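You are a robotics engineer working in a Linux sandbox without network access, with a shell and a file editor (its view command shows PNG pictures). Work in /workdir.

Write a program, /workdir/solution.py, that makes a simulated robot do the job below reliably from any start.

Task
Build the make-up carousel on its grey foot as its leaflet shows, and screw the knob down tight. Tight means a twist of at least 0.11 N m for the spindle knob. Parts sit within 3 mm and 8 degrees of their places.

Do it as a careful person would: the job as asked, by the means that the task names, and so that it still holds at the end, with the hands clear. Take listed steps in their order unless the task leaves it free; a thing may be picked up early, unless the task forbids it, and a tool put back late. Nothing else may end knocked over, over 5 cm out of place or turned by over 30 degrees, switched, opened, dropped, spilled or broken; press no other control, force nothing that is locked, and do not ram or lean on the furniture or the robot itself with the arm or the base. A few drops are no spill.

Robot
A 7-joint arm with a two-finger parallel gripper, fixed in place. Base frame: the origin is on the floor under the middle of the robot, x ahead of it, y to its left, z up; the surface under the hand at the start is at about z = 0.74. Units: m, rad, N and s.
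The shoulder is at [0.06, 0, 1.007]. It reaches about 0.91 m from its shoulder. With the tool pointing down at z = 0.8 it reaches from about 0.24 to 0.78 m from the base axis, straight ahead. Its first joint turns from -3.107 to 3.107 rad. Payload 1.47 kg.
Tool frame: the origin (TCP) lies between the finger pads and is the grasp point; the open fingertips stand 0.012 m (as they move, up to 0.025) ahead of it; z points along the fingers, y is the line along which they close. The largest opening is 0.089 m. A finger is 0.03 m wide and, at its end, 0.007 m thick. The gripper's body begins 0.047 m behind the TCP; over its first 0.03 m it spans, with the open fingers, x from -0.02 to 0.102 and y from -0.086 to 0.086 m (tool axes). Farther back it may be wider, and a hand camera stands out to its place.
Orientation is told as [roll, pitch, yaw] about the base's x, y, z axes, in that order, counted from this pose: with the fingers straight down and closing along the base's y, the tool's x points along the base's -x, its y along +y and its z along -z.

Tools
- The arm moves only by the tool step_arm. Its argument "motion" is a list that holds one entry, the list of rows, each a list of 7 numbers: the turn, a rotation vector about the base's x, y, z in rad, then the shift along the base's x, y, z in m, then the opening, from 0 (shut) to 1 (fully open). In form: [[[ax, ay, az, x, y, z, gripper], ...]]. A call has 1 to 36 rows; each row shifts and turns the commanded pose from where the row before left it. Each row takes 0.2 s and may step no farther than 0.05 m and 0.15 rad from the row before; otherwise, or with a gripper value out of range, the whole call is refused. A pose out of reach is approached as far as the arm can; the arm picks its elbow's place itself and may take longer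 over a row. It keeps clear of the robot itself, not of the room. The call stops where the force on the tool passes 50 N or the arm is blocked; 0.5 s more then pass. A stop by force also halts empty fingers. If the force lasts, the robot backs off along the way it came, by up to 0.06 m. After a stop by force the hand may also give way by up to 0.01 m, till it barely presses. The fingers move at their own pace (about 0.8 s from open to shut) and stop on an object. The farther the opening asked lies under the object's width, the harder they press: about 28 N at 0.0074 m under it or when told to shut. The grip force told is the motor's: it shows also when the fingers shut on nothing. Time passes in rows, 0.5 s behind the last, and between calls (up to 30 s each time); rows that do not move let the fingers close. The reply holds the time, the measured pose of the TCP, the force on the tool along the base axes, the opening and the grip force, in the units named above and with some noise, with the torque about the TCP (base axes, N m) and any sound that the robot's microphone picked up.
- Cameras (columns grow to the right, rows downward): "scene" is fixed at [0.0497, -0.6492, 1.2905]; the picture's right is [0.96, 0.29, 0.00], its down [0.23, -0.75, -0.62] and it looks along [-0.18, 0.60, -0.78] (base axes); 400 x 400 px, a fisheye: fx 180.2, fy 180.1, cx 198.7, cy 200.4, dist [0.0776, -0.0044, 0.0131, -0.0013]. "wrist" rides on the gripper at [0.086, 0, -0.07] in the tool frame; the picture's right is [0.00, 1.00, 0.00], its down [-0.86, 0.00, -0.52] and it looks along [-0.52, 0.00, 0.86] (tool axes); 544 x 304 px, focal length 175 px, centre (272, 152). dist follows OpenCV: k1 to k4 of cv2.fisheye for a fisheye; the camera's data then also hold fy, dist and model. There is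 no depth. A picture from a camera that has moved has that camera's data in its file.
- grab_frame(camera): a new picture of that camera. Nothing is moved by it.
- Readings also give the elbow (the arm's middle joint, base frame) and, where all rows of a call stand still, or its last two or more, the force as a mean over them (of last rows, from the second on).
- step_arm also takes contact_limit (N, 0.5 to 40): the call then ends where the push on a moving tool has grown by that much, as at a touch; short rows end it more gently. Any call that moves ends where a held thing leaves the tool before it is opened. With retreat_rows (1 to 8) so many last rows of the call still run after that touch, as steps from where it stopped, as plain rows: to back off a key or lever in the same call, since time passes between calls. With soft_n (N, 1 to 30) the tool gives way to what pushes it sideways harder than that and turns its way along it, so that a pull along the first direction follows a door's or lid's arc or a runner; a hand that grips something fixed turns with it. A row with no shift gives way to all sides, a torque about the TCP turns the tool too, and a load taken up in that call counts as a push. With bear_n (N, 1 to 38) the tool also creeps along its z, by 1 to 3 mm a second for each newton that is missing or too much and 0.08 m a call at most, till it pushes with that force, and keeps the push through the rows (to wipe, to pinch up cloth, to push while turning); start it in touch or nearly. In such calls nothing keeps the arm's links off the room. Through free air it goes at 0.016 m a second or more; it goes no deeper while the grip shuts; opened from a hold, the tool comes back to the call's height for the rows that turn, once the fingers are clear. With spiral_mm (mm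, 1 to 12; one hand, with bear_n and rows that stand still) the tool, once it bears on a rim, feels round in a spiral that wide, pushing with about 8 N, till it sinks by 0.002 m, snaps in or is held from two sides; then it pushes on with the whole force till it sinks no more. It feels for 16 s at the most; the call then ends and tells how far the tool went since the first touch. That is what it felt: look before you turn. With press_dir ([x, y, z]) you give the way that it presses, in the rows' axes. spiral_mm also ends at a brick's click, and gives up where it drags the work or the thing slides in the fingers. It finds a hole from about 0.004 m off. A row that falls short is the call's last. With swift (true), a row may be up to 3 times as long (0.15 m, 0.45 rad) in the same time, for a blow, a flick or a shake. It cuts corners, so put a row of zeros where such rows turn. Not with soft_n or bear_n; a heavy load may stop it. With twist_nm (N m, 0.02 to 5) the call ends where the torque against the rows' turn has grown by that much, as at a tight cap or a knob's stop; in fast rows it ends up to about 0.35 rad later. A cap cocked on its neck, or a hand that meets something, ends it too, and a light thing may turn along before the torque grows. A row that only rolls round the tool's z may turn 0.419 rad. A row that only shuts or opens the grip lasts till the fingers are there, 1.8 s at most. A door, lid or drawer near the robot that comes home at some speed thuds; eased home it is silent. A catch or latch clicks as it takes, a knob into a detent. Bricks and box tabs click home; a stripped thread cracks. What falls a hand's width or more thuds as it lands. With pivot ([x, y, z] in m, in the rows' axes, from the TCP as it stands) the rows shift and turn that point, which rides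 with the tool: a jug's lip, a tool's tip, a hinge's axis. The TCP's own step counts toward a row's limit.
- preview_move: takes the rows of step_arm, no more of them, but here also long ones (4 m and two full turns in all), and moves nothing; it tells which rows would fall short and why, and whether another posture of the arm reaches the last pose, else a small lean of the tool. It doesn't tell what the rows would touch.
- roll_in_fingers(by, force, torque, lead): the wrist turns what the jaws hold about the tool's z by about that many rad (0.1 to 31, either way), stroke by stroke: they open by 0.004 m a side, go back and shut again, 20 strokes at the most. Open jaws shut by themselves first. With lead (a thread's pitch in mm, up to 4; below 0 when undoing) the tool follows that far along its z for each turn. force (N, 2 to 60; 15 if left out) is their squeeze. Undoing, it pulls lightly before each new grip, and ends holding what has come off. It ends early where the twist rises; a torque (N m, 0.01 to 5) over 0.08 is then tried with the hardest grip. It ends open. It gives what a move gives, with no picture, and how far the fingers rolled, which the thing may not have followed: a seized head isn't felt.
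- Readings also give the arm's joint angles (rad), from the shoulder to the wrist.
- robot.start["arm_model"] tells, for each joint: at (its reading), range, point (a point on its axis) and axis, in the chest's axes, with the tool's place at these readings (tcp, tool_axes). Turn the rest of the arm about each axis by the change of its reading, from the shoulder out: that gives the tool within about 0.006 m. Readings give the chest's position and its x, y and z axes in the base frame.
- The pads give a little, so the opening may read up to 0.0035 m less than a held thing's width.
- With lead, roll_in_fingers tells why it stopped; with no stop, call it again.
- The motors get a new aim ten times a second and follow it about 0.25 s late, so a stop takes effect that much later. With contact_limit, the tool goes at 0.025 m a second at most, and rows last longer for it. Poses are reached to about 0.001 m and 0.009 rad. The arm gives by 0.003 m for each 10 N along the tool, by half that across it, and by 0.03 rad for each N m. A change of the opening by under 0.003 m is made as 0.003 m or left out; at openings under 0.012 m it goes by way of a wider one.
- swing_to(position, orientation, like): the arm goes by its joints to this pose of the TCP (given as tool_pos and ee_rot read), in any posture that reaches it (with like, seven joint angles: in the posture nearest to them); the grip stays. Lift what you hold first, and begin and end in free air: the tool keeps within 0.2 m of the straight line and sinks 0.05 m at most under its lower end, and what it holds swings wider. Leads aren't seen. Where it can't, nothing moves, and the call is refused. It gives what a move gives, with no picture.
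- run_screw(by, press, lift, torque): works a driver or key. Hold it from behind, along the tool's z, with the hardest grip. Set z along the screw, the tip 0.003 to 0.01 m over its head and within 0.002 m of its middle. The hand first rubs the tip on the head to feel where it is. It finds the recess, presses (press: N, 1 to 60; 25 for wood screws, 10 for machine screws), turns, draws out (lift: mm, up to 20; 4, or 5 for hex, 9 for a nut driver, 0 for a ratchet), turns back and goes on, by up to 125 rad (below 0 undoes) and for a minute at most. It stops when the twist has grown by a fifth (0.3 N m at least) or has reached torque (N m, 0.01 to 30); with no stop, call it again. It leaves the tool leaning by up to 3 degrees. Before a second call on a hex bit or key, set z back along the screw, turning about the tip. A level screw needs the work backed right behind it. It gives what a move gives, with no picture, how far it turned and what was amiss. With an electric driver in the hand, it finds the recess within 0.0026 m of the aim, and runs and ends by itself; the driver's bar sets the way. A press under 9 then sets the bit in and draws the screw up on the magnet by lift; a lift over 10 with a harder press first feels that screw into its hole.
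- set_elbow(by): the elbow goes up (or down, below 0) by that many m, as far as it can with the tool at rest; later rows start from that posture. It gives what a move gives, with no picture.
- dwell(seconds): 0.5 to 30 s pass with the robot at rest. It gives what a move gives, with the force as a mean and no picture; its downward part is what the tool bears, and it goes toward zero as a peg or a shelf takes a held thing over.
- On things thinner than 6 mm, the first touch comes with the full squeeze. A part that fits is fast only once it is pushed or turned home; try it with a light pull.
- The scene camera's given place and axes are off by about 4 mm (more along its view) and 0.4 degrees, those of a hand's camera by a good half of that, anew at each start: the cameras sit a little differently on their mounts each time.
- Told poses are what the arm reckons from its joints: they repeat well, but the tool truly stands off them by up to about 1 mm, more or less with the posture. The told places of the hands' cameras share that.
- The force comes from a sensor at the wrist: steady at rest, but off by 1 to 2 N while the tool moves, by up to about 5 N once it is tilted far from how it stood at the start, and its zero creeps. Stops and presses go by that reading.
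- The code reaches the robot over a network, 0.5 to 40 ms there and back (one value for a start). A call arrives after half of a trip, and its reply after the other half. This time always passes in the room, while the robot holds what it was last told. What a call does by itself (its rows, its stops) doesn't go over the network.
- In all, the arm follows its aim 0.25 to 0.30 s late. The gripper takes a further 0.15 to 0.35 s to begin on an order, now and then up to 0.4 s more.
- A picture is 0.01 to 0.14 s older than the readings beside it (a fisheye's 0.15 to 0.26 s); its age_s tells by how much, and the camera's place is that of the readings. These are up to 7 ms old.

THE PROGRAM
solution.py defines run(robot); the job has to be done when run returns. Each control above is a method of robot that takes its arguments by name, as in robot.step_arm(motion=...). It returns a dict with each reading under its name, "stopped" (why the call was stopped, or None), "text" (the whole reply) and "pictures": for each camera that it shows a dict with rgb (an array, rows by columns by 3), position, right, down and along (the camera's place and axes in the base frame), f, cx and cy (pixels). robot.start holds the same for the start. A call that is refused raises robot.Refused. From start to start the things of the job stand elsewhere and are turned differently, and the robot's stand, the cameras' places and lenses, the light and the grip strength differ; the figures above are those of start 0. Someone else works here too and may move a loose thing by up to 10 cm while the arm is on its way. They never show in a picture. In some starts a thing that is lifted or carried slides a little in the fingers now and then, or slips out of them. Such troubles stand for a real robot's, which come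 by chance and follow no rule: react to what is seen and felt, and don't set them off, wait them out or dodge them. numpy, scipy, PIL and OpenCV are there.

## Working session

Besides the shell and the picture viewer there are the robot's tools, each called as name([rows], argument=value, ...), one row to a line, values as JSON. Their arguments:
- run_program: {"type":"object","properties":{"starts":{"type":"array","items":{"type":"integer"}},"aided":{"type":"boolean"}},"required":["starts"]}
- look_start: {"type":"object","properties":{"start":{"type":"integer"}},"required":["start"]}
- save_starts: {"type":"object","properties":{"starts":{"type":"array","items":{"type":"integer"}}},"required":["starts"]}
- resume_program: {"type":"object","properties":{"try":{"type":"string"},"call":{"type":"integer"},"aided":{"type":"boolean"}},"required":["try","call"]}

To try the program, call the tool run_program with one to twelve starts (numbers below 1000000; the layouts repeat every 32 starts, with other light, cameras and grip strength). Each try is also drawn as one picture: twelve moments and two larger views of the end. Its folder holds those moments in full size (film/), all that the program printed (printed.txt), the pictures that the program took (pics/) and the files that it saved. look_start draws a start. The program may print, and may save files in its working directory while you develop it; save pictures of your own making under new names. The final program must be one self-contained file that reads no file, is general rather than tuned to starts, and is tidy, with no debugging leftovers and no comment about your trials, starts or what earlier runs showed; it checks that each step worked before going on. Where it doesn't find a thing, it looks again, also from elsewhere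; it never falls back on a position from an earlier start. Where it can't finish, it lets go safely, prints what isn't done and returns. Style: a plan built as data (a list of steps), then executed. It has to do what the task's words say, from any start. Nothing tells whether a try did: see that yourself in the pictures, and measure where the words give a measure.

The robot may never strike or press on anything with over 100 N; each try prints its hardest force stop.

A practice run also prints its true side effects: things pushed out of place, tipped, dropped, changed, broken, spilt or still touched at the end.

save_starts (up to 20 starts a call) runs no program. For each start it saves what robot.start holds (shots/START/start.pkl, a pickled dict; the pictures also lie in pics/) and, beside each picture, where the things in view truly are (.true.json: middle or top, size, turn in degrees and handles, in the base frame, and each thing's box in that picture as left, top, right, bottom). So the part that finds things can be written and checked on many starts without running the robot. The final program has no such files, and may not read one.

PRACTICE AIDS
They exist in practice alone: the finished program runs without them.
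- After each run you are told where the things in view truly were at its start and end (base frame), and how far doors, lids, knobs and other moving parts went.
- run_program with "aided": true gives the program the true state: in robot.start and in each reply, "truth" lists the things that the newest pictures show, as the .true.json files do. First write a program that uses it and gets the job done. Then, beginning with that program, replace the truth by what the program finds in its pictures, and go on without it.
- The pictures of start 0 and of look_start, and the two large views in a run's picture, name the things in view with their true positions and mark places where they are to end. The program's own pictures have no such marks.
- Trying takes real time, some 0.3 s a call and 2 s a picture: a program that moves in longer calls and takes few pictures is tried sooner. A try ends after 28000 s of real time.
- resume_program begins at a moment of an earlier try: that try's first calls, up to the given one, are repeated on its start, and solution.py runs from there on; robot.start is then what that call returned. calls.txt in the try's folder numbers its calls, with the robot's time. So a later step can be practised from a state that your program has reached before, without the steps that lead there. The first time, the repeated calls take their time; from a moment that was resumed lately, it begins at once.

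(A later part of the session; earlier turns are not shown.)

```bash
cd /workdir && cat src/g_build.py
```

```text
# ---------------------------------------------------------------- the builder

SURVEY_HEIGHT, LOOK_HEIGHT = 1070.0, 130.0
THREAD_PITCH = 1.25
CARRY_STRIDE = 22.0
ATTEMPTS = 12
AWKWARD = 9.0  # a grasp that costs more is taken only for want of a better one
CONFIRMED = 0.14  # the least share of a thing's edges that a picture must show


def same_shape_turns(shape):
    return HEADINGS[::24 // shape.order] if shape.order else HEADINGS


class Builder:
    def __init__(self, robot):
        self.robot, self.arm, self.scene = robot, Arm(robot), Scene()
        self.held = None  # in the tool's axes
        self.surveys = 0
        self.camera = Camera(self.picture())

    def note(self, *what):
        pass

    # -------- looking

    def picture(self):
        return {**self.arm.reply, "pictures": self.robot.grab_frame(camera="wrist")["pictures"]}

    def look(self):
        return View(self.picture(), self.camera)

    def in_hand(self):
        return [self.held.carried_by(self.arm.pose)] if self.held else []

    def overview(self, radius, side):
        arm = self.arm
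        if arm.aim.p[2] < SURVEY_HEIGHT - 20:
            arm.follow(line(arm.aim, arm.aim.at_height(SURVEY_HEIGHT)))
        for farther in (0, 50, 100):
            lean = np.interp(radius + farther, (380, 580), (0.15, 0.4))
            if arm.swing(polar(radius + farther, side, SURVEY_HEIGHT, hand_axes(side + np.pi, -lean))):
                break
        arm.rest()
        picture = self.picture()
        self.camera.learn_wood(picture["pictures"]["wrist"]["rgb"])
        return picture

    def find_foot(self, step):
        """Looks to one side after the other till the foot shows."""
        first, pictures, grid = azimuth(self.arm.pose.p), [], Grid(SHOULDER, 900, 4.0)
        for radius in (380, 520):
            for side in first + np.radians([0, 30, 60, -30, -60, 90, 120, -90]):
                pictures.append(self.overview(radius, np.clip(side, -2.6, 2.6)))
                score, _ = likeness(grid, [View(picture, self.camera) for picture in pictures], FOOT, np.ones((grid.count,) * 2, np.float32))
                if score.max() > LIKELY[FOOT]:
                    self.scene.carousel = standing(grid.best(score))
                    return
        raise Trouble("the foot is not to be seen")

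    def survey(self):
        """Looks over the table, each time from other places, for the parts and for what is in the way."""
        self.arm.jaws = FULL_OPENING
        middle, wider = azimuth(self.scene.carousel.p) + np.radians((0, 11, -11)[self.surveys % 3]), 1 + 0.15 * (self.surveys % 4 > 1)
        places = [(380, side) for side in (50, 20, -10, -40, -70)] + [(580, side) for side in (-60, -42, -24, -6, 12, 30)]
        pictures = [self.overview(radius, middle + wider * np.radians(side)) for radius, side in places]
        views = [View(picture, self.camera) for picture in pictures]
        if not self.surveys:
            fit(views, [], reaches=(7, 6, 5, 4, 3, 2, 1.5), camera_slack=(3, 3, 3, 1e-6, 1e-6, 1e-6))
        self.surveys += 1
        self.scene.update(views)
        self.note("surveyed", views)
        return views

    def take_stock(self, step):
        """Finds all parts, then learns from the foot, the dish and the deck how the camera sits on its mount."""
        scene, views = self.scene, self.survey()
        if scene.moved(views) or any(map(scene.missing, KIT)):
            views = self.survey()
        close = []
        for angle in (np.pi, np.pi / 3, 5 * np.pi / 3):
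            self.travel(Pose(scene.carousel.p + 190 * UP, hand_axes(azimuth(scene.carousel.p) + angle)))
            close.append(self.look())
            self.check_scene(close[-1])
        if scene.fit_carousel(close, 10, np.arange(12) * np.pi / 36) < CONFIRMED:
            raise Trouble("the foot does not show clearly")
        large = [[Thing(thing.shape, scene.fitted(thing, views, 6)[0])] for thing in scene.loose if thing.shape in (DISH, DECK)]
        (move, *_), support = fit(views + close, [scene.placed()] + large, (3, 3, 0.5, 1e-5, 1e-5, 0.05), reaches=(3, 3, 2.5, 2.5, *REACHES[2:]),
                                  camera_slack=(2.5, 2.5, 2.5, 0.005, 0.005, 0.005))
        scene.carousel = (move @ scene.carousel).at_height(TABLE)
        self.note("carousel", scene.carousel, support[0])

    def look_round(self, point, distance, first=np.pi / 3):
        """Views of the point from three sides, each from about that far or as near as there is room."""
        room, side, views = self.scene.room(), azimuth(point), []
        self.arm.jaws = FULL_OPENING
        for angle in sorted(first + np.arange(3) * 2 * np.pi / 3, reverse=bool(self.arm.twist > np.pi)):
            axes = [turn(lean * toward(side - np.pi / 2)) @ hand_axes(side + angle) for lean in (0, 0.2, -0.2, 0.4, -0.4, 0.6, 0.8)]
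            poses = [Pose(point - (distance + back) * R[:, 2], R) for back in (0, 40, 80, 120) for R in axes]
            for pose in islice((pose for pose in poses if room.is_roomy(pose)), 2):
                try:
                    self.travel(pose)
                except Trouble:
                    continue
                views.append(self.look())
                break
        if len(views) < 2:
            raise Trouble("the camera cannot get there")
        return views

    def seek(self, shape, views, near, reach):
        """Has a close look wherever the views show something like a missing part."""
        best = (None, 0.3)
        for spot in islice(self.scene.stray_spots(shape, views, near, reach), 3):
            with suppress(Trouble):
                found = self.scene.find_stray(shape, self.look_round(spot, 70 + shape.radius, 0.7), spot)
                self.note("stray", *found, spot)
                best = max(best, found, key=lambda option: option[1])
            if best[1] > 0.42:
                break
        if best[0]:
            self.scene.loose.append(best[0])

    def seek_lost(self):
        """Looks for a part where it went astray; one that fell over the carousel may have gone into a seat by itself."""
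        scene, lost = self.scene, self.scene.lost
        if lost and scene.missing(lost.shape):
            steps = [step for step in PLAN if step.shape is lost.shape and step.action is Builder.put_in]
            over_carousel = apart(lost.middle, scene.carousel.p) < 100
            place = scene.carousel(steps[0].seat.p[2] * UP) if over_carousel else np.r_[lost.middle[:2], TABLE + 20]
            views = self.look_round(place, 170)
            if over_carousel:
                scene.find_carousel(views)
                scene.claim_seats(steps, views)
            if scene.missing(lost.shape):
                self.seek(lost.shape, views, place, 170)

    def give_up_on(self, thing, why):
        self.scene.loose.remove(thing)
        self.scene.lost = thing
        raise Trouble(f"the {thing.shape.name} {why}")

    def check_scene(self, view):
        for thing in self.scene.moved([view]):
            self.scene.missed.append(thing)
            raise Trouble(f"the {thing.shape.name} is not where it was")

    def sight(self, thing, views, span):
        """Measures anew where a loose thing is."""
        scene = self.scene
        if hidden(thing, views[-1], scene.neighbours(thing)):
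            return
        pose, support = scene.fitted(thing, views if thing.shape is DIVIDER else views[-1:], span, (0, -0.1, 0.1) if thing.shape.order and span > 4 else (0,))
        self.note("sight", Thing(thing.shape, pose), support)
        if support < CONFIRMED or scene.gone(Thing(thing.shape, pose), views[-1]):
            scene.mistakes.append(thing)
            self.give_up_on(thing, "is not where it was")
        thing.pose = pose
        self.check_scene(views[-1])

    def measure_carousel(self, view):
        scene, before = self.scene, self.scene.carousel
        support = scene.fit_carousel([view], 3, 0.06 * np.arange(-2, 3), self.in_hand())
        self.note("carousel", scene.carousel, support)
        if support < CONFIRMED or scene.gone(scene.placed()[0], view):
            scene.carousel = before
            raise Trouble("the carousel is not where it was")

    # -------- moving

    def carried_points(self):
        hand = hand_points(self.arm.jaws)
        return np.vstack([hand, self.held.pose(self.held.shape.cloud[::3])]) if self.held else hand

    def travel(self, goal):
        """Up, over and down to the goal; a part is carried gently and no higher than the way asks for."""
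        arm, room, points = self.arm, self.scene.room(), self.carried_points()
        for pull, share in ((None, 1), (0, 1), (100, 1), (0, 0.5), (100, 0.5), (0, 0), (100, 0), (200, 0)):
            corners = [arm.aim, goal]
            if pull is not None:  # a way round, nearer to the shoulder and with less of a lean
                radius = max(260.0, min(apart(pose.p, SHOULDER) for pose in corners) - pull)
                corners[1:1] = [polar(radius, azimuth(pose.p), pose.p[2], turn((share - 1) * heading_and_lean(pose.R)[1]) @ pose.R) for pose in corners]
            way = [arm.aim] + arc(arm.aim, corners[1], arm.twist)
            for here, there in zip(corners[1:], corners[2:]):
                way += arc(here, there, twist(here))
            way = room.lifted(way, points, 0.0 if self.held else CARRY_HEIGHT)
            if is_passable(way):
                arm.go_straight(way[0])
                arm.straighten()
                arm.go([pose for here, there in zip(way, way[1:]) for pose in line(here, there, CARRY_STRIDE if self.held else ROW_SHIFT)])
                arm.straighten()
                return arm.go_straight(goal)
        raise Trouble("there is no clear way")

    # -------- taking a part

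    def seat_cost(self, room, held, seats):
        """The cheapest of the seats (poses of the part) for this hold: its cost and its number."""
        width, back = grip_of(held).width, held.pose.inverse()
        hand = hand_points(width, width + 8)
        costs = [room.cost(seat @ back, hand, TABLE + CARRY_HEIGHT + (seat @ back).p[2] - seat.p[2]) for seat in seats]
        return min(zip(costs, range(len(seats))))

    def best_grasp(self, things, seats=None, styles=STYLES, more=()):
        """The cheapest (cost, thing, tool pose) that takes one of the things and, where seats tells them for a hold, also puts it there."""
        best, whole_room = (np.inf, None, None), self.scene.room()
        for thing in things:
            room, far = self.scene.room(thing, more), 0.1 * apart(thing.middle, self.scene.carousel.p) * (thing.shape is DIVIDER and len(things) > 1)
            for pitch, slide in styles:
                unusual, known, options = far + 4 * abs(pitch) * (thing.pose.tilt < 0.3) + 0.5 * (pitch != 0) + 0.3 * abs(slide), {}, []
                if unusual >= best[0]:
                    continue
                for tool in grasps(thing, pitch, slide):
                    held = thing.carried_by(tool.inverse())
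                    grip = grip_of(held)
                    hand, top = hand_points(grip.width, grip.width + grip.play), max(tool.p[2] + LOOK_HEIGHT, TABLE + 200)
                    options.append((unusual + room.cost(tool, hand, top), tool, held))
                for cost, tool, held in sorted(options, key=lambda option: option[0]):
                    if cost >= best[0]:
                        break
                    if seats:
                        key = tuple(np.round(np.r_[held.pose.p, held.pose.R[:, 2], held.pose.R[0] * thing.shape.order], 1))
                        if key not in known:
                            known[key] = self.seat_cost(whole_room, held, seats(held))[0] + 2 * np.arccos(min(1, -held.pose.R[2, 2])) * (thing.pose.tilt >= 0.3)
                        cost += known[key]
                    if cost < best[0]:
                        best = (cost, thing, tool)
        return best

    def take(self, thing, tool):
        """Looks at the thing from high and from low, then grips it with the tool at about that pose and lifts it."""
        arm, scene, shape = self.arm, self.scene, thing.shape
        if tool is None:
            self.give_up_on(thing, "is out of the hand's reach")
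        hold, grip = thing.pose.inverse() @ tool, grip_of(thing.carried_by(tool.inverse()))
        arm.jaws = grip.width + grip.play
        scene.bad_poses.append(tool)
        aside = 60 * tool.R[:, 1] * np.sign(tool.R[:, 1] @ (scene.carousel.p - tool.p)) * (grip is GRIPS[DIVIDER])
        self.travel(self.clear_above(tool.raised(LOOK_HEIGHT).shifted(aside)))
        views = [self.look()]
        self.sight(thing, views, 6 if shape is DIVIDER else 10)
        up = uphill(tool.R[:, 1])
        back = up * (thing.heights[1] + 14 - tool(hand_points(grip.width))[:, 2].min()) / up[2]
        above = (thing.pose @ hold).shifted(back)
        arm.go(line(arm.aim, above.at_height(arm.aim.p[2])) + line(above.at_height(arm.aim.p[2]), above))
        views.append(self.look())
        self.sight(thing, views, 4)
        tool = thing.pose @ hold
        arm.go_straight(tool.shifted(back))
        if not arm.feel(tool, 5.0, 3.0):
            self.note("touched", arm.pose.p[2] - tool.p[2], arm.force)
            if arm.pose.p[2] > tool.p[2] + min(grip.depth - 1.2, 5.0):
                self.give_up_on(thing, "is in the way of the fingers")
            arm.go_straight(arm.pose.raised(0.7))
        arm.set_jaws(grip.width - grip.squeeze)
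        scene.loose.remove(thing)
        self.held = thing.carried_by(arm.pose.inverse())
        self.held.pose.p[1] -= 0 if grip.rim else self.held.pose(grip.level * UP)[1]
        self.check_opening()
        if shape is not BALL:
            self.measure_hold(self.look(), scene.neighbours(thing))
        arm.go_straight(arm.aim.raised(20), 7.0)
        self.check_opening()
        scene.bad_poses.pop()

    def clear_above(self, pose):
        room = self.scene.room()
        return next((pose.raised(by) for by in range(0, 100, 20) if room.gap(pose.raised(by)(self.carried_points())) >= len(MARGINS) - 1), pose.raised(100))

    def measure_hold(self, view, others):
        """Finds where the closing fingers have pushed the part, which still stands where it stood."""
        gripped = self.held.carried_by(view.tool)
        slack = (0.3, 0.5, 1e-3, 1e-5, 1e-5, 0.01) if gripped.shape is DIVIDER else (2, 2, 1e-3, 1e-5, 1e-5, 0.05)
        if gripped.shape is not DIVIDER:
            gripped = gripped.carried_by(search([view], [gripped], 3, others=others))
        (move,), (support,) = fit([view], [[gripped]], slack, others, REACHES[2:], Pose(gripped.pose.p, spin(heading_and_lean(view.tool.R)[0])))
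        self.held = gripped.carried_by(view.tool.inverse() @ move)
        self.note("gripped", self.held, support)

    def holds(self):
        return self.arm.opening > 1.2 and -3.0 < self.arm.opening - grip_of(self.held).width < 3.5

    def check_opening(self):
        if not self.holds():
            raise Trouble(f"the {self.held.shape.name} is not in the fingers")
< truncated lines 288-312 >
...es([place], upright, held) for place in places]
            options = [(self.seat_cost(room, held, seats), rank, seats) for rank, seats in enumerate(choices)]
            (cost, index), _, seats = min(options, key=lambda option: option[0][0] + 0.2 * option[1])
            if cost < np.inf:
                break
        else:
            raise Trouble(f"there is no room to set the {held.shape.name} down")
        tool, thing = seats[index] @ held.pose.inverse(), Thing(held.shape, seats[index])
        self.travel(tool.raised(35))
        self.check_opening()
        arm.feel(tool.raised(-6), 3.0)
        self.let_go()
        scene.loose.append(thing)
        self.note("set down", thing)
        if thing.pose.tilt > 0:
            self.give_up_on(thing, "is only half turned over")
        return thing

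    def way_aside(self, thing):
        """The cost and the tool pose of a grasp that lets the part be stood on the open table, or at least be laid there."""
        places = list(islice(self.scene.free_places(thing.shape, thing.pose.p), 2))
        cost, _, tool = self.best_grasp([thing], partial(resting_poses, places, True))
        if cost > AWKWARD and thing.pose.tilt > 0.3:
            other_cost, _, other_tool = self.best_grasp([thing], partial(resting_poses, places, False))
            if other_cost + 3 < cost:
                return other_cost, other_tool
        return cost, tool

    def set_aside(self, thing):
        """Takes a part, which may lie in any way, to the open table; where it is hemmed in, a neighbour goes first."""
        cost, tool = self.way_aside(thing)
        if cost > AWKWARD + 5:
            for other in sorted(self.scene.loose, key=lambda other: apart(other.middle, thing.middle)):
                if other is not thing and other.shape not in PLATES and apart(other.middle, thing.middle) < 55 + thing.shape.radius:
                    other_cost, other_tool = self.way_aside(other)
                    if other_cost < cost - 3:
                        self.take(other, other_tool)
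                        self.set_down()
                        self.give_up_on(thing, "may have shifted")
        self.take(thing, tool)
        return self.set_down()

    def make_room(self, step):
        """Moves the parts away that the finished carousel would hem in."""
        scene = self.scene
        finished = [Thing(later.shape, scene.carousel @ later.seat) for later in PLAN if later.shape in (DISH, DECK)]
        if self.held:
            self.set_down()
        for thing in list(scene.loose):
            if thing.shape in (COLUMN, COLLAR, KNOB, CUP) and apart(thing.pose.p, scene.carousel.p) < 190:
                if self.best_grasp([thing], more=finished)[0] > 3.4 and self.best_grasp([thing])[0] < np.inf:
                    self.set_aside(thing)

    # -------- putting a part in

    def seats(self, step):
        return [self.scene.carousel @ step.seat @ Pose(step.drop * UP, spin(yaw)) for yaw in same_shape_turns(step.shape)]

    def fetch(self, step):
        """Takes a part in a way that also suits its seat; where there is none, it is first stood elsewhere."""
        scene = self.scene
        for thing in list(scene.loose):
            askew, raised = thing.pose.tilt > 0.02, thing.pose.p[2] > TABLE + RACK_FLOOR + 2
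            if (askew or raised) and apart(thing.middle, scene.carousel.p) < 115 + thing.shape.radius:
                self.set_aside(thing)
        things = [thing for thing in scene.loose if thing.shape is step.shape]
        if not things:
            raise Trouble(f"no {step.shape.name} is to be seen")
        styles, seats = STRAIGHT[:1] if step.shape is KNOB else STYLES, self.seats(step)
        upright = [thing for thing in things if thing.pose.tilt <= 0.02]
        _, thing, tool = self.best_grasp(upright, lambda held: seats, styles)
        if tool is None:
            thing = self.set_aside(self.best_grasp(upright)[1] or self.best_grasp(things)[1] or things[0])
            tool = self.best_grasp([thing], lambda held: seats, styles)[2]
        self.take(thing, tool)

    def insert(self, step):
        """Carries the held part over its seat and lowers it in; gives the seat in the carousel's axes and whether it went all the way."""
        arm, scene, shape = self.arm, self.scene, step.shape
        cost, index = self.seat_cost(scene.room(), self.held, self.seats(step))
        self.note("seat cost", cost)
        if cost == np.inf:
            raise Trouble(f"the {shape.name} cannot be put in as it is held")
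        seat = step.seat @ Pose(R=spin(same_shape_turns(shape)[index]))

        def tool(height, out=0.0, across=0.0, yaw=0.0):
            return scene.carousel @ seat @ Pose([out, across, height], spin(yaw)) @ self.held.pose.inverse()

        high = CARRY_HEIGHT + 15 - seat.p[2]
        scene.bad_poses.append(tool(step.drop))
        self.travel(tool(high).shifted(tool(high).R[:, 1] * np.sign(self.held.pose.p[1]) * 1.3 * GRIPS[shape].rim))
        view = self.look()
        self.check_hold(view)
        self.measure_carousel(view)
        arm.go_straight(tool(high))
        for out, across, yaw in step.tries:
            def way(height):
                return tool(height, out + step.out * (height > 25), across, yaw)

            arm.go_straight(way(max(step.entry, step.drop) + 18), 30.0)
            self.check_hold(self.look())
            arm.go_straight(way(max(step.entry, step.drop) + 18))
            left = self.lower(way, step)
            self.note("lowered", left)
            if left < step.drop + step.doubt:
                scene.bad_poses.pop()
                return seat, left < step.drop + 2.5
            arm.follow(line(arm.aim, way(step.entry + 18), 8.0))
            self.check_opening()
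        raise Trouble(f"the {shape.name} does not go in")

    def lower(self, way, step):
        """Lowers the part, giving way sideways where it rubs; tells how far it then is above its seat."""
        arm, rested, given = self.arm, self.arm.force, np.zeros(3)
        levels = [level for level in (step.entry - 7, step.entry - 22, 26, 24) if step.drop + 10 < level < step.entry]
        for level in sorted(levels, reverse=True) + [step.drop - 1.0 * (step.drop == 0)]:
            for catch in range(step.shoves):
                reached = arm.feel(way(level).shifted(given), step.push * (1 + 0.35 * catch), 2.0 if level < 12 or level > step.entry - 23 else 4.0)
                arm.rest()
                left, push = arm.pose.p[2] - way(0).p[2], arm.force - rested
                self.note("  level", level, reached, left, push, arm.reply["torque"])
                self.check_opening()
                if np.hypot(*push[:2]) > 1.0:
                    given += np.clip(0.18 * push, -1, 1) * [1, 1, 0]
                if reached or left < step.drop + 0.8:
                    break
                if left > step.entry - 2.5 or catch == step.shoves - 1 or (catch == 2 and left < step.drop + step.doubt):
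                    return left
        return left

    def put_in(self, step):
        scene, home = self.scene, False
        if step.shape is COLUMN and not scene.has(COLUMN):  # grooves that point askew to the arm can all be reached
            scene.turn_carousel_to(azimuth(scene.carousel.p) + np.pi / 4)
        if not scene.in_seat(step):
            if self.held and (self.held.shape is not step.shape or self.seat_cost(scene.room(), self.held, self.seats(step))[0] == np.inf):
                self.set_down()
            if not self.held:
                self.fetch(step)
            seat, home = self.insert(step)
            if step.shape is KNOB:
                self.start_thread()
            self.let_go()
            scene.built.append(Thing(step.shape, seat))
        self.inspect(step, home)

    def inspect(self, step, home):
        """Checks that the part sits in its seat, from all sides where there is doubt; if not, it counts as lost."""
        scene, part = self.scene, self.scene.in_seat(step)
        self.arm.jaws = 70.0
        self.travel(Pose(scene.carousel.p + (180 if step.shape is BALL else 200) * UP, hand_axes(heading_and_lean(self.arm.aim.R)[0])))
        view = self.look()
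        self.measure_carousel(view)
        if home and scene.seated(part, [view]):
            return
        placed = part.carried_by(scene.carousel)
        if not scene.seated(part, self.look_round(placed.middle, 130, 0.7)):
            scene.built.remove(part)
            scene.lost = placed
            raise Trouble(f"the {step.shape.name} is not in its seat")

    # -------- the knob

    def turned_about_spindle(self, angle):
        axis = Pose(self.scene.carousel.p)
        return (axis @ Pose(R=spin(-angle)) @ axis.inverse() @ self.arm.aim).raised(-angle * THREAD_PITCH / (2 * np.pi))

    def start_thread(self):
        self.arm.follow([self.turned_about_spindle(0.1 * k) for k in range(1, 9)], twist_nm=0.08)

    def screw_down(self, step):
        """Runs the knob down its thread, then tightens it while bearing on it, so that the foot does not turn along."""
        arm, knob, grip = self.arm, self.scene.in_seat(step), GRIPS[KNOB]
        arm.jaws = grip.width + 12
        hold = next(grasps(knob.carried_by(self.scene.carousel), 0.0)).p
        tool = Pose(hold, hand_axes(azimuth(hold) + np.pi))
        self.travel(tool.raised(25))
        arm.go_straight(tool.raised(25))
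        if not arm.feel(tool, 5.0):
            raise Trouble("something is in the way of the fingers at the knob")
        for _ in range(6):
            arm.note(self.robot.roll_in_fingers(by=12.0, force=15.0, torque=0.06, lead=THREAD_PITCH))
            arm.aim, arm.jaws = arm.pose, arm.opening
            self.note("rolled", arm.reply["stopped"], arm.reply["fingers rolled"], arm.pose.p, arm.twist)
            knob.pose = knob.pose.at_height(max(step.seat.p[2], knob.pose.p[2] - arm.reply["fingers rolled"] * THREAD_PITCH / (2 * np.pi)))
            if arm.reply["stopped"]:
                break
        arm.go_straight(Pose(arm.aim.p, tool.R))
        slack = arm.reply["torque"][2]
        arm.set_jaws(grip.width - grip.squeeze)
        self.note("gripped knob", arm.opening, arm.force, arm.reply["torque"])
        twists = [0.0]
        for _ in range(16):
            arm.follow([self.turned_about_spindle(0.01 * min(k, 5)) for k in range(1, 9)], bear_n=14.0)
            arm.aim = arm.pose
            twists.append(arm.reply["torque"][2] - slack)
            self.note("turned", arm.reply["stopped"], arm.twist, arm.force, arm.reply["torque"], arm.pose.p)
            if twists[-1] > 0.24 or min(twists[-2:]) > 0.155:
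                break
        else:
            raise Trouble("the knob does not get tight")
        arm.set_jaws(grip.width + 12)
        arm.go_straight(arm.aim.raised(30), 10.0)
        knob.pose = step.seat
        self.inspect(step, True)

    # -------- when a step fails

    def recover(self, failures):
        """Gets clear of the work and looks at everything anew."""
        arm, scene = self.arm, self.scene
        arm.aim = arm.pose
        if self.held and not self.holds():
            self.note("LOST", self.held, arm.pose, self.look())
            scene.lost, self.held = self.held.carried_by(arm.pose), None
        if not self.held:
            arm.set_jaws(min(FULL_OPENING, max(arm.jaws, arm.opening + 10)))
        arm.follow(line(arm.aim, arm.aim.raised(40), 8.0))
        if self.held and failures % 2 == 0:
            self.set_down()
        if self.held:
            views = []
            for angle in (np.pi, 1.4 * np.pi):
                self.travel(Pose(scene.carousel.p + 290 * UP, hand_axes(azimuth(scene.carousel.p) + angle)))
                views.append(self.look())
            scene.find_carousel(views)
        elif scene.ground is not None:
            self.seek_lost()
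            views = self.survey()
            self.seek_lost()
            for shape in filter(scene.missing, KIT):
                self.seek(shape, views, scene.carousel.p, 700)

    def carry_out(self, step):
        for failures in range(ATTEMPTS):
            try:
                if failures:
                    self.recover(failures)
                step.action(self, step)
                return True
            except (Trouble, self.robot.Refused) as trouble:
                self.note("TROUBLE", trouble)
        return False


class Step(NamedTuple):
    title: str
    action: Callable
    shape: Shape = None
    seat: Pose = None  # the part's place in the carousel's axes
    entry: float = 0.0  # how far above its seat the part first meets something
    push: float = 6.0  # the force at which lowering stops, N
    shoves: int = 6  # how often it is pushed on, a little harder each time
    doubt: float = 2.5  # a part that stands firm no higher than this above its seat is let go and looked at
    drop: float = 0.0  # how far above its seat it is let go
    out: float = 0.0  # how far outward it is held while it enters
    tries: tuple = ((0, 0, 0), (0, 0, 0), (1.6, 0, 0), (-1.6, 0, 0), (0, 1.6, 0), (0, -1.6, 0))  # shifts and turns to try, in this order


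SIDEWAYS = tuple((0, across, 0) for across in (0, 0.8, -0.8, 0, 1.6, -1.6, 2.4, -2.4))
ROUND_ABOUT = tuple((*(min(k, 1 + k / 6) * 0.6 * toward(2.4 * k)[:2]), 0.08 * (k % 3 - 1) * (k > 0)) for k in range(12))
PLAN = [
    Step("find the foot", Builder.find_foot),
    Step("find the parts", Builder.take_stock),
    Step("make room round the foot", Builder.make_room),
    *[Step(f"ball {k + 1} into its seat", Builder.put_in, BALL, seat, push=4, doubt=6, drop=11.5) for k, seat in enumerate(round_the_axis(SEAT_CIRCLE, 12, range(0, 360, 60)))],
    Step("dish over the spindle", Builder.put_in, DISH, Pose(28 * UP), entry=116, push=8, doubt=12),
    Step("column over the spindle", Builder.put_in, COLUMN, Pose(32 * UP), entry=112, push=7, doubt=16),
    *[Step(f"divider {k + 1} into its groove", Builder.put_in, DIVIDER, seat, entry=85.4, push=5, doubt=17.5, out=1.3, tries=SIDEWAYS)
      for k, seat in enumerate(round_the_axis(45.7, 32, (0, 270, 90, 180)))],
    Step("deck onto the column", Builder.put_in, DECK, Pose(117 * UP), entry=27, push=5),
    Step("collar over the spindle", Builder.put_in, COLLAR, Pose(123 * UP), entry=21, doubt=5),
    Step("knob onto the spindle", Builder.put_in, KNOB, Pose(141.3 * UP), entry=3, push=5, doubt=2),
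    Step("screw the knob down tight", Builder.screw_down, KNOB, Pose(134 * UP)),
    *[Step(f"cup {k + 1} into its hole", Builder.put_in, CUP, seat, entry=20, push=2.5, shoves=2, doubt=2, drop=7, tries=ROUND_ABOUT)
      for k, seat in enumerate(round_the_axis(HOLE_CIRCLE, 101.5, range(45, 360, 90)))],
]


def run(robot):
    builder = Builder(robot)
    for step in PLAN:
        builder.note("STEP", step.title)
        if not builder.carry_out(step):
            print("not done:", step.title)
            break
    builder.overview(380, azimuth(builder.scene.carousel.p))
```

```bash
cd /workdir && sed -n 283,318p src/g_build.py; cat src/c_shapes.py src/f1_grasp.py
```

```text
        return self.arm.opening > 1.2 and -3.0 < self.arm.opening - grip_of(self.held).width < 3.5

    def check_opening(self):
        if not self.holds():
            raise Trouble(f"the {self.held.shape.name} is not in the fingers")

    def check_hold(self, view):
        """Follows the part where it has slid down in the fingers."""
        self.check_opening()
        if self.held.shape not in (BALL, DIVIDER):
            held, lifts = self.held.carried_by(view.tool), np.arange(-18, 4.1, 0.5)
            merits = height_merits(view, held, self.scene.placed(), lifts)
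            lift = lifts[merits.argmax()]
            if abs(lift) > 2 and merits.max() > 1.1 * merits[np.abs(lifts) < 1.6].max():
                self.held = held.carried_by(view.tool.inverse() @ Pose(lift * UP))
            self.note("hold", self.held, lift, merits.max(), merits[np.abs(lifts) < 1.6].max())

    def let_go(self):
        self.arm.set_jaws(grip_of(self.held).width + 9)
        self.held = None
        self.arm.go_straight(self.arm.aim.raised(30), 10.0)

    # -------- making room

    def set_down(self):
        """Stands the held part on a free spot of the table; where the hand cannot lean so far, it is laid on its side."""
        arm, scene, held = self.arm, self.scene, self.held
        room, places = scene.room(), list(scene.free_places(held.shape, arm.pose.p))
        for upright in (True, False):
            choices = [resting_poses([place], upright, held) for place in places]
            options = [(self.seat_cost(room, held, seats), rank, seats) for rank, seats in enumerate(choices)]
            (cost, index), _, seats = min(options, key=lambda option: option[0][0] + 0.2 * option[1])
            if cost < np.inf:
                break
        else:
            raise Trouble(f"there is no room to set the {held.shape.name} down")


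# ---------------------------------------------------------------- the shapes of the parts and of the hand

def ring(radius, z, middle=(0, 0)):
    count = int(np.clip(2.2 * radius, 16, 120))
    angles = np.arange(count) * 2 * np.pi / count
    c, s, zero = np.cos(angles), np.sin(angles), np.zeros(count)
    return np.c_[middle[0] + radius * c, middle[1] + radius * s, zero + z, -s, c, zero]


def stroke(a, b):
    a, b = np.array(a, float), np.array(b, float)
    length = np.linalg.norm(b - a)
    steps = np.linspace(1.5, length - 1.5, int(max(3, length / 2.5)))[:, None]
    return np.c_[a + steps * unit(b - a), np.tile(unit(b - a), (len(steps), 1))]


def repeated(count, edges, first=0.0):
    spins = [spin(first + k * 2 * np.pi / count) for k in range(count)]
    return [np.c_[edge[:, :3] @ R.T, edge[:, 3:] @ R.T] for R in spins for edge in edges]


def tube(points, inner, outer, low, high):
    radius = np.hypot(points[..., 0], points[..., 1])
    return (radius >= inner) & (radius < outer) & (points[..., 2] > low) & (points[..., 2] < high)


def folded(points, count, first=0.0):
    """Points turned into the sector about +x of a shape with count equal sectors."""
    angle = wrap(np.arctan2(points[..., 1], points[..., 0]) - first, 2 * np.pi / count)
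    radius = np.hypot(points[..., 0], points[..., 1])
    return np.stack([radius * np.cos(angle), radius * np.sin(angle), points[..., 2]], -1)


DIRECTIONS = np.array([np.cos(rise) * toward(side) + np.sin(rise) * UP for rise in (-1.5, -0.6, -0.05, 0.05, 0.6, 1.5) for side in 0.1 + np.arange(20) * np.pi / 10])


class Shape:
    """A part's solid, its sharp edges (point and tangent) and its round walls (radius, low, high)."""

    def __init__(self, name, material, radius, height, order, solid, edges, walls=()):
        self.name, self.material, self.radius, self.height = name, material, radius, height
        self.order, self.solid, self.walls = order, solid, walls
        self.edges = np.vstack(edges) if edges else np.zeros((0, 6))
        span = np.arange(-radius + 0.5, radius, 2.0)
        lattice = np.stack(np.meshgrid(span, span, np.arange(0.5, height, 2.0)), -1)
        filled = solid(lattice)
        self.cloud = lattice[filled & ~ndimage.binary_erosion(filled)]
        points = np.vstack([self.cloud, self.edges[:, :3]])
        self.corners = points[np.unique((points @ DIRECTIONS.T).argmax(0))]

    def outline(self, eye):
        """All edges that may show from the point eye, in the shape's axes."""
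        edges = [self.edges]
        for radius, low, high in self.walls:
            spread = np.arccos(min(1.0, radius / max(np.hypot(eye[0], eye[1]), 1e-6)))
            for side in (bearing(eye) - spread, bearing(eye) + spread):
                edges.append(stroke(radius * toward(side) + low * UP, radius * toward(side) + high * UP))
        return np.vstack(edges)


class Sphere(Shape):
    def outline(self, eye):
        middle = self.radius * UP
        R = turn(swing_between(UP, unit(eye - middle)))
        circle = ring(self.radius, 0.0)
        return np.c_[circle[:, :3] @ R.T + middle, circle[:, 3:] @ R.T]


@dataclass(eq=False)
class Thing:
    shape: Shape
    pose: Pose

    def carried_by(self, pose):
        return Thing(self.shape, pose @ self.pose)

    @property
    def middle(self):
        return self.pose(self.shape.height / 2 * UP)

    @property
    def points(self):
        return self.pose(self.shape.cloud)

    @property
    def heights(self):
        """The heights of its lowest and its highest point."""
        heights = self.pose(self.shape.corners)[:, 2]
        return heights.min(), heights.max()


def inside(shape, points):
    near = (np.abs(points[..., :2]).max(-1) < shape.radius) & (points[..., 2] > 0) & (points[..., 2] < shape.height)
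    near[near] = shape.solid(points[near])
    return near


PLATE, SEAT_TOP, SEAT_CIRCLE, SPINDLE_STEP, SPINDLE_TOP = 9.0, 20.0, 48.0, 134.0, 144.0
DISH_FLOOR, COLUMN_SHOULDER, GROOVE_ROOT, DECK_FLOOR, HOLE_CIRCLE, CUP_STEP = 3.8, 85.2, 9.0, 4.9, 44.0, 20.0
DIVIDER_OUTLINE = np.array([(-35.8, 0), (35.7, 0), (35.7, 32.8), (21.3, 52.1), (4, 59.6), (-35.8, 59.7)], float)

FOOT = Shape(
    "foot", "pale", 70.0, SPINDLE_TOP, 6,
    lambda P: (tube(P, 0, 70, 0, PLATE) | tube(P, 0, 5, 0, SPINDLE_STEP) | tube(P, 0, 4, 0, SPINDLE_TOP)
               | tube(folded(P, 6) - [SEAT_CIRCLE, 0, 0], 9.4, 11.2, 0, SEAT_TOP)),
    [ring(70.1, PLATE), ring(69.8, 1.8)] + repeated(6, [ring(r, z, (SEAT_CIRCLE, 0)) for r, z in ((9.4, 20.6), (11.2, 19.6))]),
    [(5, PLATE, SPINDLE_STEP), (4, SPINDLE_STEP, SPINDLE_TOP)])
BALL = Sphere("ball", "steel", 8.0, 16.0, 0, lambda P: np.linalg.norm(P - 8 * UP, axis=-1) < 8, [])
DISH = Shape(
    "dish", "green", 85.0, 24.0, 0,
    lambda P: tube(P, 5.3, 85, 0, DISH_FLOOR) | tube(P, 82, 85, 0, 24),
    [ring(85, 23.6), ring(82, 23.6), ring(82.1, DISH_FLOOR), ring(84.6, 1.3), ring(5.2, DISH_FLOOR), ring(5.5, 0.3)])
COLUMN = Shape(
    "column", "pale", 20.0, 91.0, 4,
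    lambda P: ((tube(P, 5.3, 20, 0, COLUMN_SHOULDER) & ((np.abs(P[..., :2]).min(-1) > 2.2) | tube(P, 0, GROOVE_ROOT, 0, 91)))
               | (tube(P, 5.3, 20, 0, 91) & (np.abs(P[..., :2]).max(-1) < 8.5))),
    [edge[np.abs(edge[:, :2]).min(1) > 3.5] for edge in (ring(20, COLUMN_SHOULDER), ring(20, 0))] + [ring(5.3, 91)]
    + repeated(4, [stroke((8.5, -8.5, 91), (8.5, 8.5, 91))]
               + [stroke((GROOVE_ROOT, y, COLUMN_SHOULDER), (20, y, COLUMN_SHOULDER)) for y in (-2.2, 2.2)]
               + [stroke((19.9, y, 0), (19.9, y, COLUMN_SHOULDER)) for y in (-2.2, 2.2)]),
    [(20, 0, COLUMN_SHOULDER)])
DIVIDER = Shape(
    "divider", "pale", 36.0, 60.0, 1,
    lambda P: ((np.abs(P[..., 0]) < 36) & (np.abs(P[..., 1]) < 2) & (P[..., 2] > 0)
               & (P[..., 2] < np.interp(P[..., 0], *DIVIDER_OUTLINE[:1:-1].T))),
    [stroke((a[0], y, a[1]), (b[0], y, b[1])) for a, b in zip(DIVIDER_OUTLINE, np.roll(DIVIDER_OUTLINE, -1, 0)) for y in (-2, 2)]
    + [stroke((x, -2.5, z), (x, 2.5, z)) for x, z in DIVIDER_OUTLINE])
DECK = Shape(
    "deck", "green", 70.0, 16.0, 4,
    lambda P: (tube(P, 66.3, 69.5, 0, 16)
               | (tube(P, 0, 69.5, 0, DECK_FLOOR) & (np.abs(P[..., :2]).max(-1) > 8.8)
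                  & ~tube(folded(P, 4, np.pi / 4) - [HOLE_CIRCLE, 0, 0], 0, 17, 0, 16))),
    [ring(69.5, 15.7), ring(66.3, 15.9), ring(66.4, DECK_FLOOR), ring(69.3, 0.3)]
    + repeated(4, [ring(16.85, z, (HOLE_CIRCLE, 0)) for z in (0.3, DECK_FLOOR)], np.pi / 4)
    + repeated(4, [stroke((8.8, -8.8, z), (8.8, 8.8, z)) for z in (0, DECK_FLOOR)]))
COLLAR = Shape(
    "collar", "black", 13.7, 10.0, 0, lambda P: tube(P, 5.9, 13.7, 0, 9.6),
    [ring(13.7, 9.6), ring(13.6, 0.2), ring(6, 9.8)], [(13.7, 0, 9.6)])
KNOB = Shape(
    "knob", "brass", 15.0, 27.0, 0,
    lambda P: tube(P, 0, 8, 0, 10) | tube(P, 0, np.minimum(14.8, 39 - P[..., 2]), 10, 27),
    [ring(12, 26.9), ring(14.8, 23.7), ring(14.6, 10.7), ring(8.4, 0)], [(14.8, 10, 24), (8, 0, 10)])
CUP = Shape(
    "cup", "pink", 19.2, 45.0, 0,
    lambda P: tube(P, 13 * (P[..., 2] > 3), 14.5 + 0.09 * P[..., 2], 0, CUP_STEP + 2) | tube(P, 16.5, 19.1, CUP_STEP, 44.7),
    [ring(19.2, 44.5), ring(16.6, 44.8), ring(19.1, CUP_STEP), ring(14.5, 0.5)], [(19.1, CUP_STEP, 45)])
FINGERS = Shape(  # wide open, counted from 20 mm behind the TCP
    "fingers", "black", 60.0, 32.0, 0,
    lambda P: (np.abs(P[..., 0] - 0.6) < 14.4) & (np.abs(np.abs(P[..., 1]) - 48.2) < 3.8) & (P[..., 2] < 30.9),
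    [stroke(np.multiply(a, (1, side, 1)), np.multiply(b, (1, side, 1))) for side in (-1, 1) for a, b in (
        ((15, 45.5, 31), (15, 52, 31)), ((11, 44.4, 30.7), (-12, 44.4, 30.7)), ((-13.8, 44.4, 30), (-13.8, 44.4, 10)), ((15, 52, 30), (15, 52, 14)))])


def fingertip(opening):
    """How far the fingertips stand ahead of the TCP; they swing on links 55 mm long."""
    return np.sqrt(55.0 ** 2 - (opening / 2 - 9) ** 2) - 30.0


def hand_blocks(opening):
    """The hand as blocks in the tool's axes, each between two rectangles (x0, x1, y0, y1, z)."""
    pad, tip = opening / 2, fingertip(opening)
    knuckle = 58 + 0.32 * opening
    finger = [(-15, 15, pad, pad + 7, tip), (-15, 15, pad, pad + 9, tip - 28), (-16, 16, pad + 1, pad + 16, tip - 42),
              (-18, 18, pad + 2, pad + 33, tip - 56), (-18, 18, pad, knuckle, tip - 65), (-20, 20, 10, knuckle, -80)]
    mirrored = [(x0, x1, -y1, -y0, z) for x0, x1, y0, y1, z in finger]
    body = [(-20, 20, -30, 30, -46), (-28, 28, -56, 56, -76), (-28, 28, -56, 56, -102), (-42, 42, -52, 52, -112), (-48, 48, -48, 48, -290)]
    plug = [(-58, -20, -22, 22, -78), (-58, -20, -22, 22, -130)]
    camera = [(84, 102, -22, 22, -62), (68, 110, -22, 22, -76), (68, 110, -22, 22, -104), (30, 110, -22, 22, -112), (30, 110, -22, 22, -130)]
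    return [pair for chain in (finger, mirrored, body, plug, camera) for pair in zip(chain, chain[1:])]


def block_points(block, spacing):
    """Points on the faces of a block; its corners alone where the spacing is wide."""
    a, b = np.array(block, float)
    sizes = np.array([max(a[1] - a[0], b[1] - b[0]), max(a[3] - a[2], b[3] - b[2]), abs(a[4] - b[4])])
    steps = np.stack(np.meshgrid(*[np.linspace(0, 1, int(np.ceil(size / spacing)) + 1) for size in sizes]), -1).reshape(-1, 3)
    u, v, w = steps[((steps == 0) | (steps == 1)).any(1)].T
    x0, x1, y0, y1, z = (a + w[:, None] * (b - a)).T
    return np.c_[x0 + u * (x1 - x0), y0 + v * (y1 - y0), z]


# ---------------------------------------------------------------- choosing poses for the hand

class Grip(NamedTuple):
    width: float  # of what lies between the pads
    play: float  # how much wider the jaws stand on the way in
    squeeze: float  # how much narrower they are told to shut
    level: float  # the height of the gripped spot on the part
    depth: float  # how far the fingertips reach below that spot
    rim: float = 0.0  # the radius of the wall, for parts that are taken by their wall


GRIPS = {
    BALL: Grip(16, 14, 9, 8, 6), DISH: Grip(3, 15, 3, 16, 9, 83.5), COLUMN: Grip(39, 18, 9, 73, 15),
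    DIVIDER: Grip(4, 14, 4, 48, 12), DECK: Grip(3, 14, 3, 12, 5, 67.9), COLLAR: Grip(27.5, 16, 9, 6, 4.2),
    KNOB: Grip(29.6, 16, 9, 18, 8), CUP: Grip(38, 16, 9, 36, 11)}
LENGTHWISE, CROSSWISE = Grip(71.5, 13, 9, 28, 8), Grip(59.7, 14, 9, 30, 8)  # for a divider that lies flat
HEADINGS = np.arange(24) * np.pi / 12
STRAIGHT = [(0.0, slide) for slide in (0, -9, 9)]  # ways to take a part: the pitch and the slide
STYLES = STRAIGHT + [(pitch, 0) for pitch in np.radians([-12, 12, -24, 24, -36, 36, -46, 46, -56])]
MARGINS, CRAMPED = (-6, -2, 2, 4, 8, 12, 18), (np.inf, 24.0, 15.0, 8.0, 3.0, 1.0, 0.3, 0.0)
CARRY_HEIGHT, CLEARANCE, MOST_ROLL, MOST_LEAN = 175.0, 28.0, 0.6, 1.05


def grip_of(held):
    """The grip for a part that is given in the tool's axes."""
    return (LENGTHWISE, GRIPS[DIVIDER], CROSSWISE)[np.abs(held.pose.R[1]).argmax()] if held.shape is DIVIDER else GRIPS[held.shape]


def uphill(across):
    """The steepest direction in the plane of pads that close along across."""
    return unit(UP - across[2] * across + 1e-9)


def pinches(thing):
    """The ways to pinch a thing: the grip, the spot between the pads and the line along which they close."""
    grip, pose = GRIPS[thing.shape], thing.pose
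    if thing.shape is DIVIDER:
        for side in (1, -1):
            yield grip, thing.middle + (grip.level - DIVIDER.height / 2) * uphill(pose.R[:, 1]), side * pose.R[:, 1]
            if abs(pose.R[2, 1]) > 0.4:
                yield LENGTHWISE, pose(LENGTHWISE.level * UP), side * pose.R[:, 0]
                yield CROSSWISE, pose([-8, 0, CROSSWISE.level]), side * pose.R[:, 2]
    elif pose.tilt < 1 or not grip.rim:
        level_line = bearing(pose.R[2]) + np.pi / 2 if pose.tilt > 0.01 else 0.0
        for across in np.array([pose.R @ toward(level_line + heading) for heading in HEADINGS]):
            for side in (-1, 1) if grip.rim else (0,):
                yield grip, pose(grip.level * UP) + side * grip.rim * across, across


def grasps(thing, pitch, slide=0.0):
    """The tool poses that take the thing with the fingers swung by pitch and slid sideways along their pads."""
    sine, lowest = abs(np.sin(pitch)), max(TABLE, thing.heights[0])
    for grip, spot, across in pinches(thing):
        if abs(across[2]) < MOST_ROLL:
            depth = min(grip.depth, spot[2] - lowest - 0.7)
            inset = min(15.0, max(depth, 0.0) / max(2 * sine, 1e-6))
            pad = [np.sign(pitch) * (15 - inset), 0, fingertip(grip.width) - (depth - inset * sine) / np.cos(pitch)]
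            R = np.c_[np.cross(uphill(across), across), across, -uphill(across)] @ turn([0, -pitch, 0])
            yield Pose(spot - R @ pad + slide * (2.2 if grip is GRIPS[DIVIDER] else 1) * R[:, 0], R)


def resting_poses(places, upright, held):
    """The poses in which a held part can be put down at the places: standing, or else lying with its top toward the arm."""
    if upright:
        return [standing(place, yaw) for place in places for yaw in HEADINGS]
    axis = held.pose.R[:, 0 if grip_of(held) is CROSSWISE else 2]
    askew = np.arctan2(axis[0], -axis[2])
    tipped = held.carried_by(Pose(R=hand_axes(0.0, np.copysign(np.pi / 2, askew) - askew)))
    lying = Pose(R=spin(np.pi - bearing(tipped.pose.R[:, 2]))) @ tipped.pose.shifted(-np.r_[tipped.middle[:2], tipped.heights[0]])
    return [standing(place, azimuth(place) + yaw) @ lying for place in places for yaw in 0.2 * np.arange(-3, 4)]


@lru_cache
def hand_points(*openings):
    blocks = {block for opening in openings for block in hand_blocks(opening)}
    return np.vstack([block_points(block, 5.0 if block[1][4] > -150 else 10.0) for block in blocks])


def forearm_points(pose):
    wrist = Posture(pose).wrist
    along = unit(SHOULDER - wrist)
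    across = unit(np.cross(along, UP))
    distance, angle = [values.reshape(-1, 1) for values in np.meshgrid(np.arange(-50, 250, 10.0), np.linspace(-1.5, 1.5, 17))]
    return wrist + distance * along + 62 * (np.sin(angle) * across - np.cos(angle) * UP)


class Room:
    """How high all that stands on the table is, widened by each of the margins; below zero, what is only roughly known shrinks."""

    def __init__(self, grid, ground, things, bad_poses):
        self.grid, self.bad_poses, known = grid, bad_poses, np.zeros_like(ground)
        for thing in things:
            points = thing.points
            np.maximum.at(known, grid.cells(points), points[:, 2] + 1 - TABLE)
        self.widened = [cv2.dilate(np.maximum(ground, known), disc(round(margin / grid.cell))) if margin > 0
                        else np.maximum(cv2.erode(ground, disc(round(-margin / grid.cell))) + margin, known) for margin in MARGINS]

    def gap(self, points):
        """By how many of the margins the points stay clear."""
        cells, above = self.grid.cells(points), points[:, 2] - TABLE
        return sum(bool((heights[cells] < above).all()) for heights in self.widened)

    def is_roomy(self, pose):
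        """Whether the open hand can stand there, well clear of everything."""
        return Posture(pose).allowed(5) and self.gap(np.vstack([pose(hand_points(FULL_OPENING)), forearm_points(pose)])) == len(MARGINS)

    def lifted(self, way, points, floor):
        """The way, raised till the points (in the tool's axes) pass well over everything and no lower than floor; it never dips."""
        needs = []
        for pose in way:
            moved = np.vstack([pose(points), forearm_points(pose)])
            needs.append(pose.p[2] + (np.maximum(self.widened[-1][self.grid.cells(moved)] + CLEARANCE, floor) + TABLE - moved[:, 2]).max())
        needs = ndimage.maximum_filter1d(needs, 3)
        needs[0], needs[-1] = max(needs[0], way[0].p[2]), max(needs[-1], way[-1].p[2])
        heights = np.minimum(np.maximum.accumulate(needs), np.maximum.accumulate(needs[::-1])[::-1])
        return [pose.at_height(z) for pose, z in zip(way, heights)]

    def cost(self, pose, hand, top):
        """How awkward it is for the hand to come straight down to the pose from the height top."""
        low, high = Posture(pose), Posture(pose.at_height(top))
        if not (low.allowed(0) and high.allowed(0)) or -pose.R[2, 2] < np.cos(MOST_LEAN):
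            return np.inf
        cramped = CRAMPED[self.gap(np.vstack([pose(hand), forearm_points(pose)]))]
        failed = sum(np.linalg.norm(bad.p - pose.p) < 40 and np.trace(bad.R.T @ pose.R) > 2.7 for bad in self.bad_poses)
        strained = (0.15 * abs(low.hand_roll) + 3 * max(0.0, abs(low.hand_roll) - 2.6) + 2 * max(0.0, abs(low.forearm_roll) - 1)
                    + 0.1 * max(0.0, 15 - min(low.spare, high.spare)))
        return cramped + strained + 5 * failed + 8 * abs(pose.R[2, 1])
```

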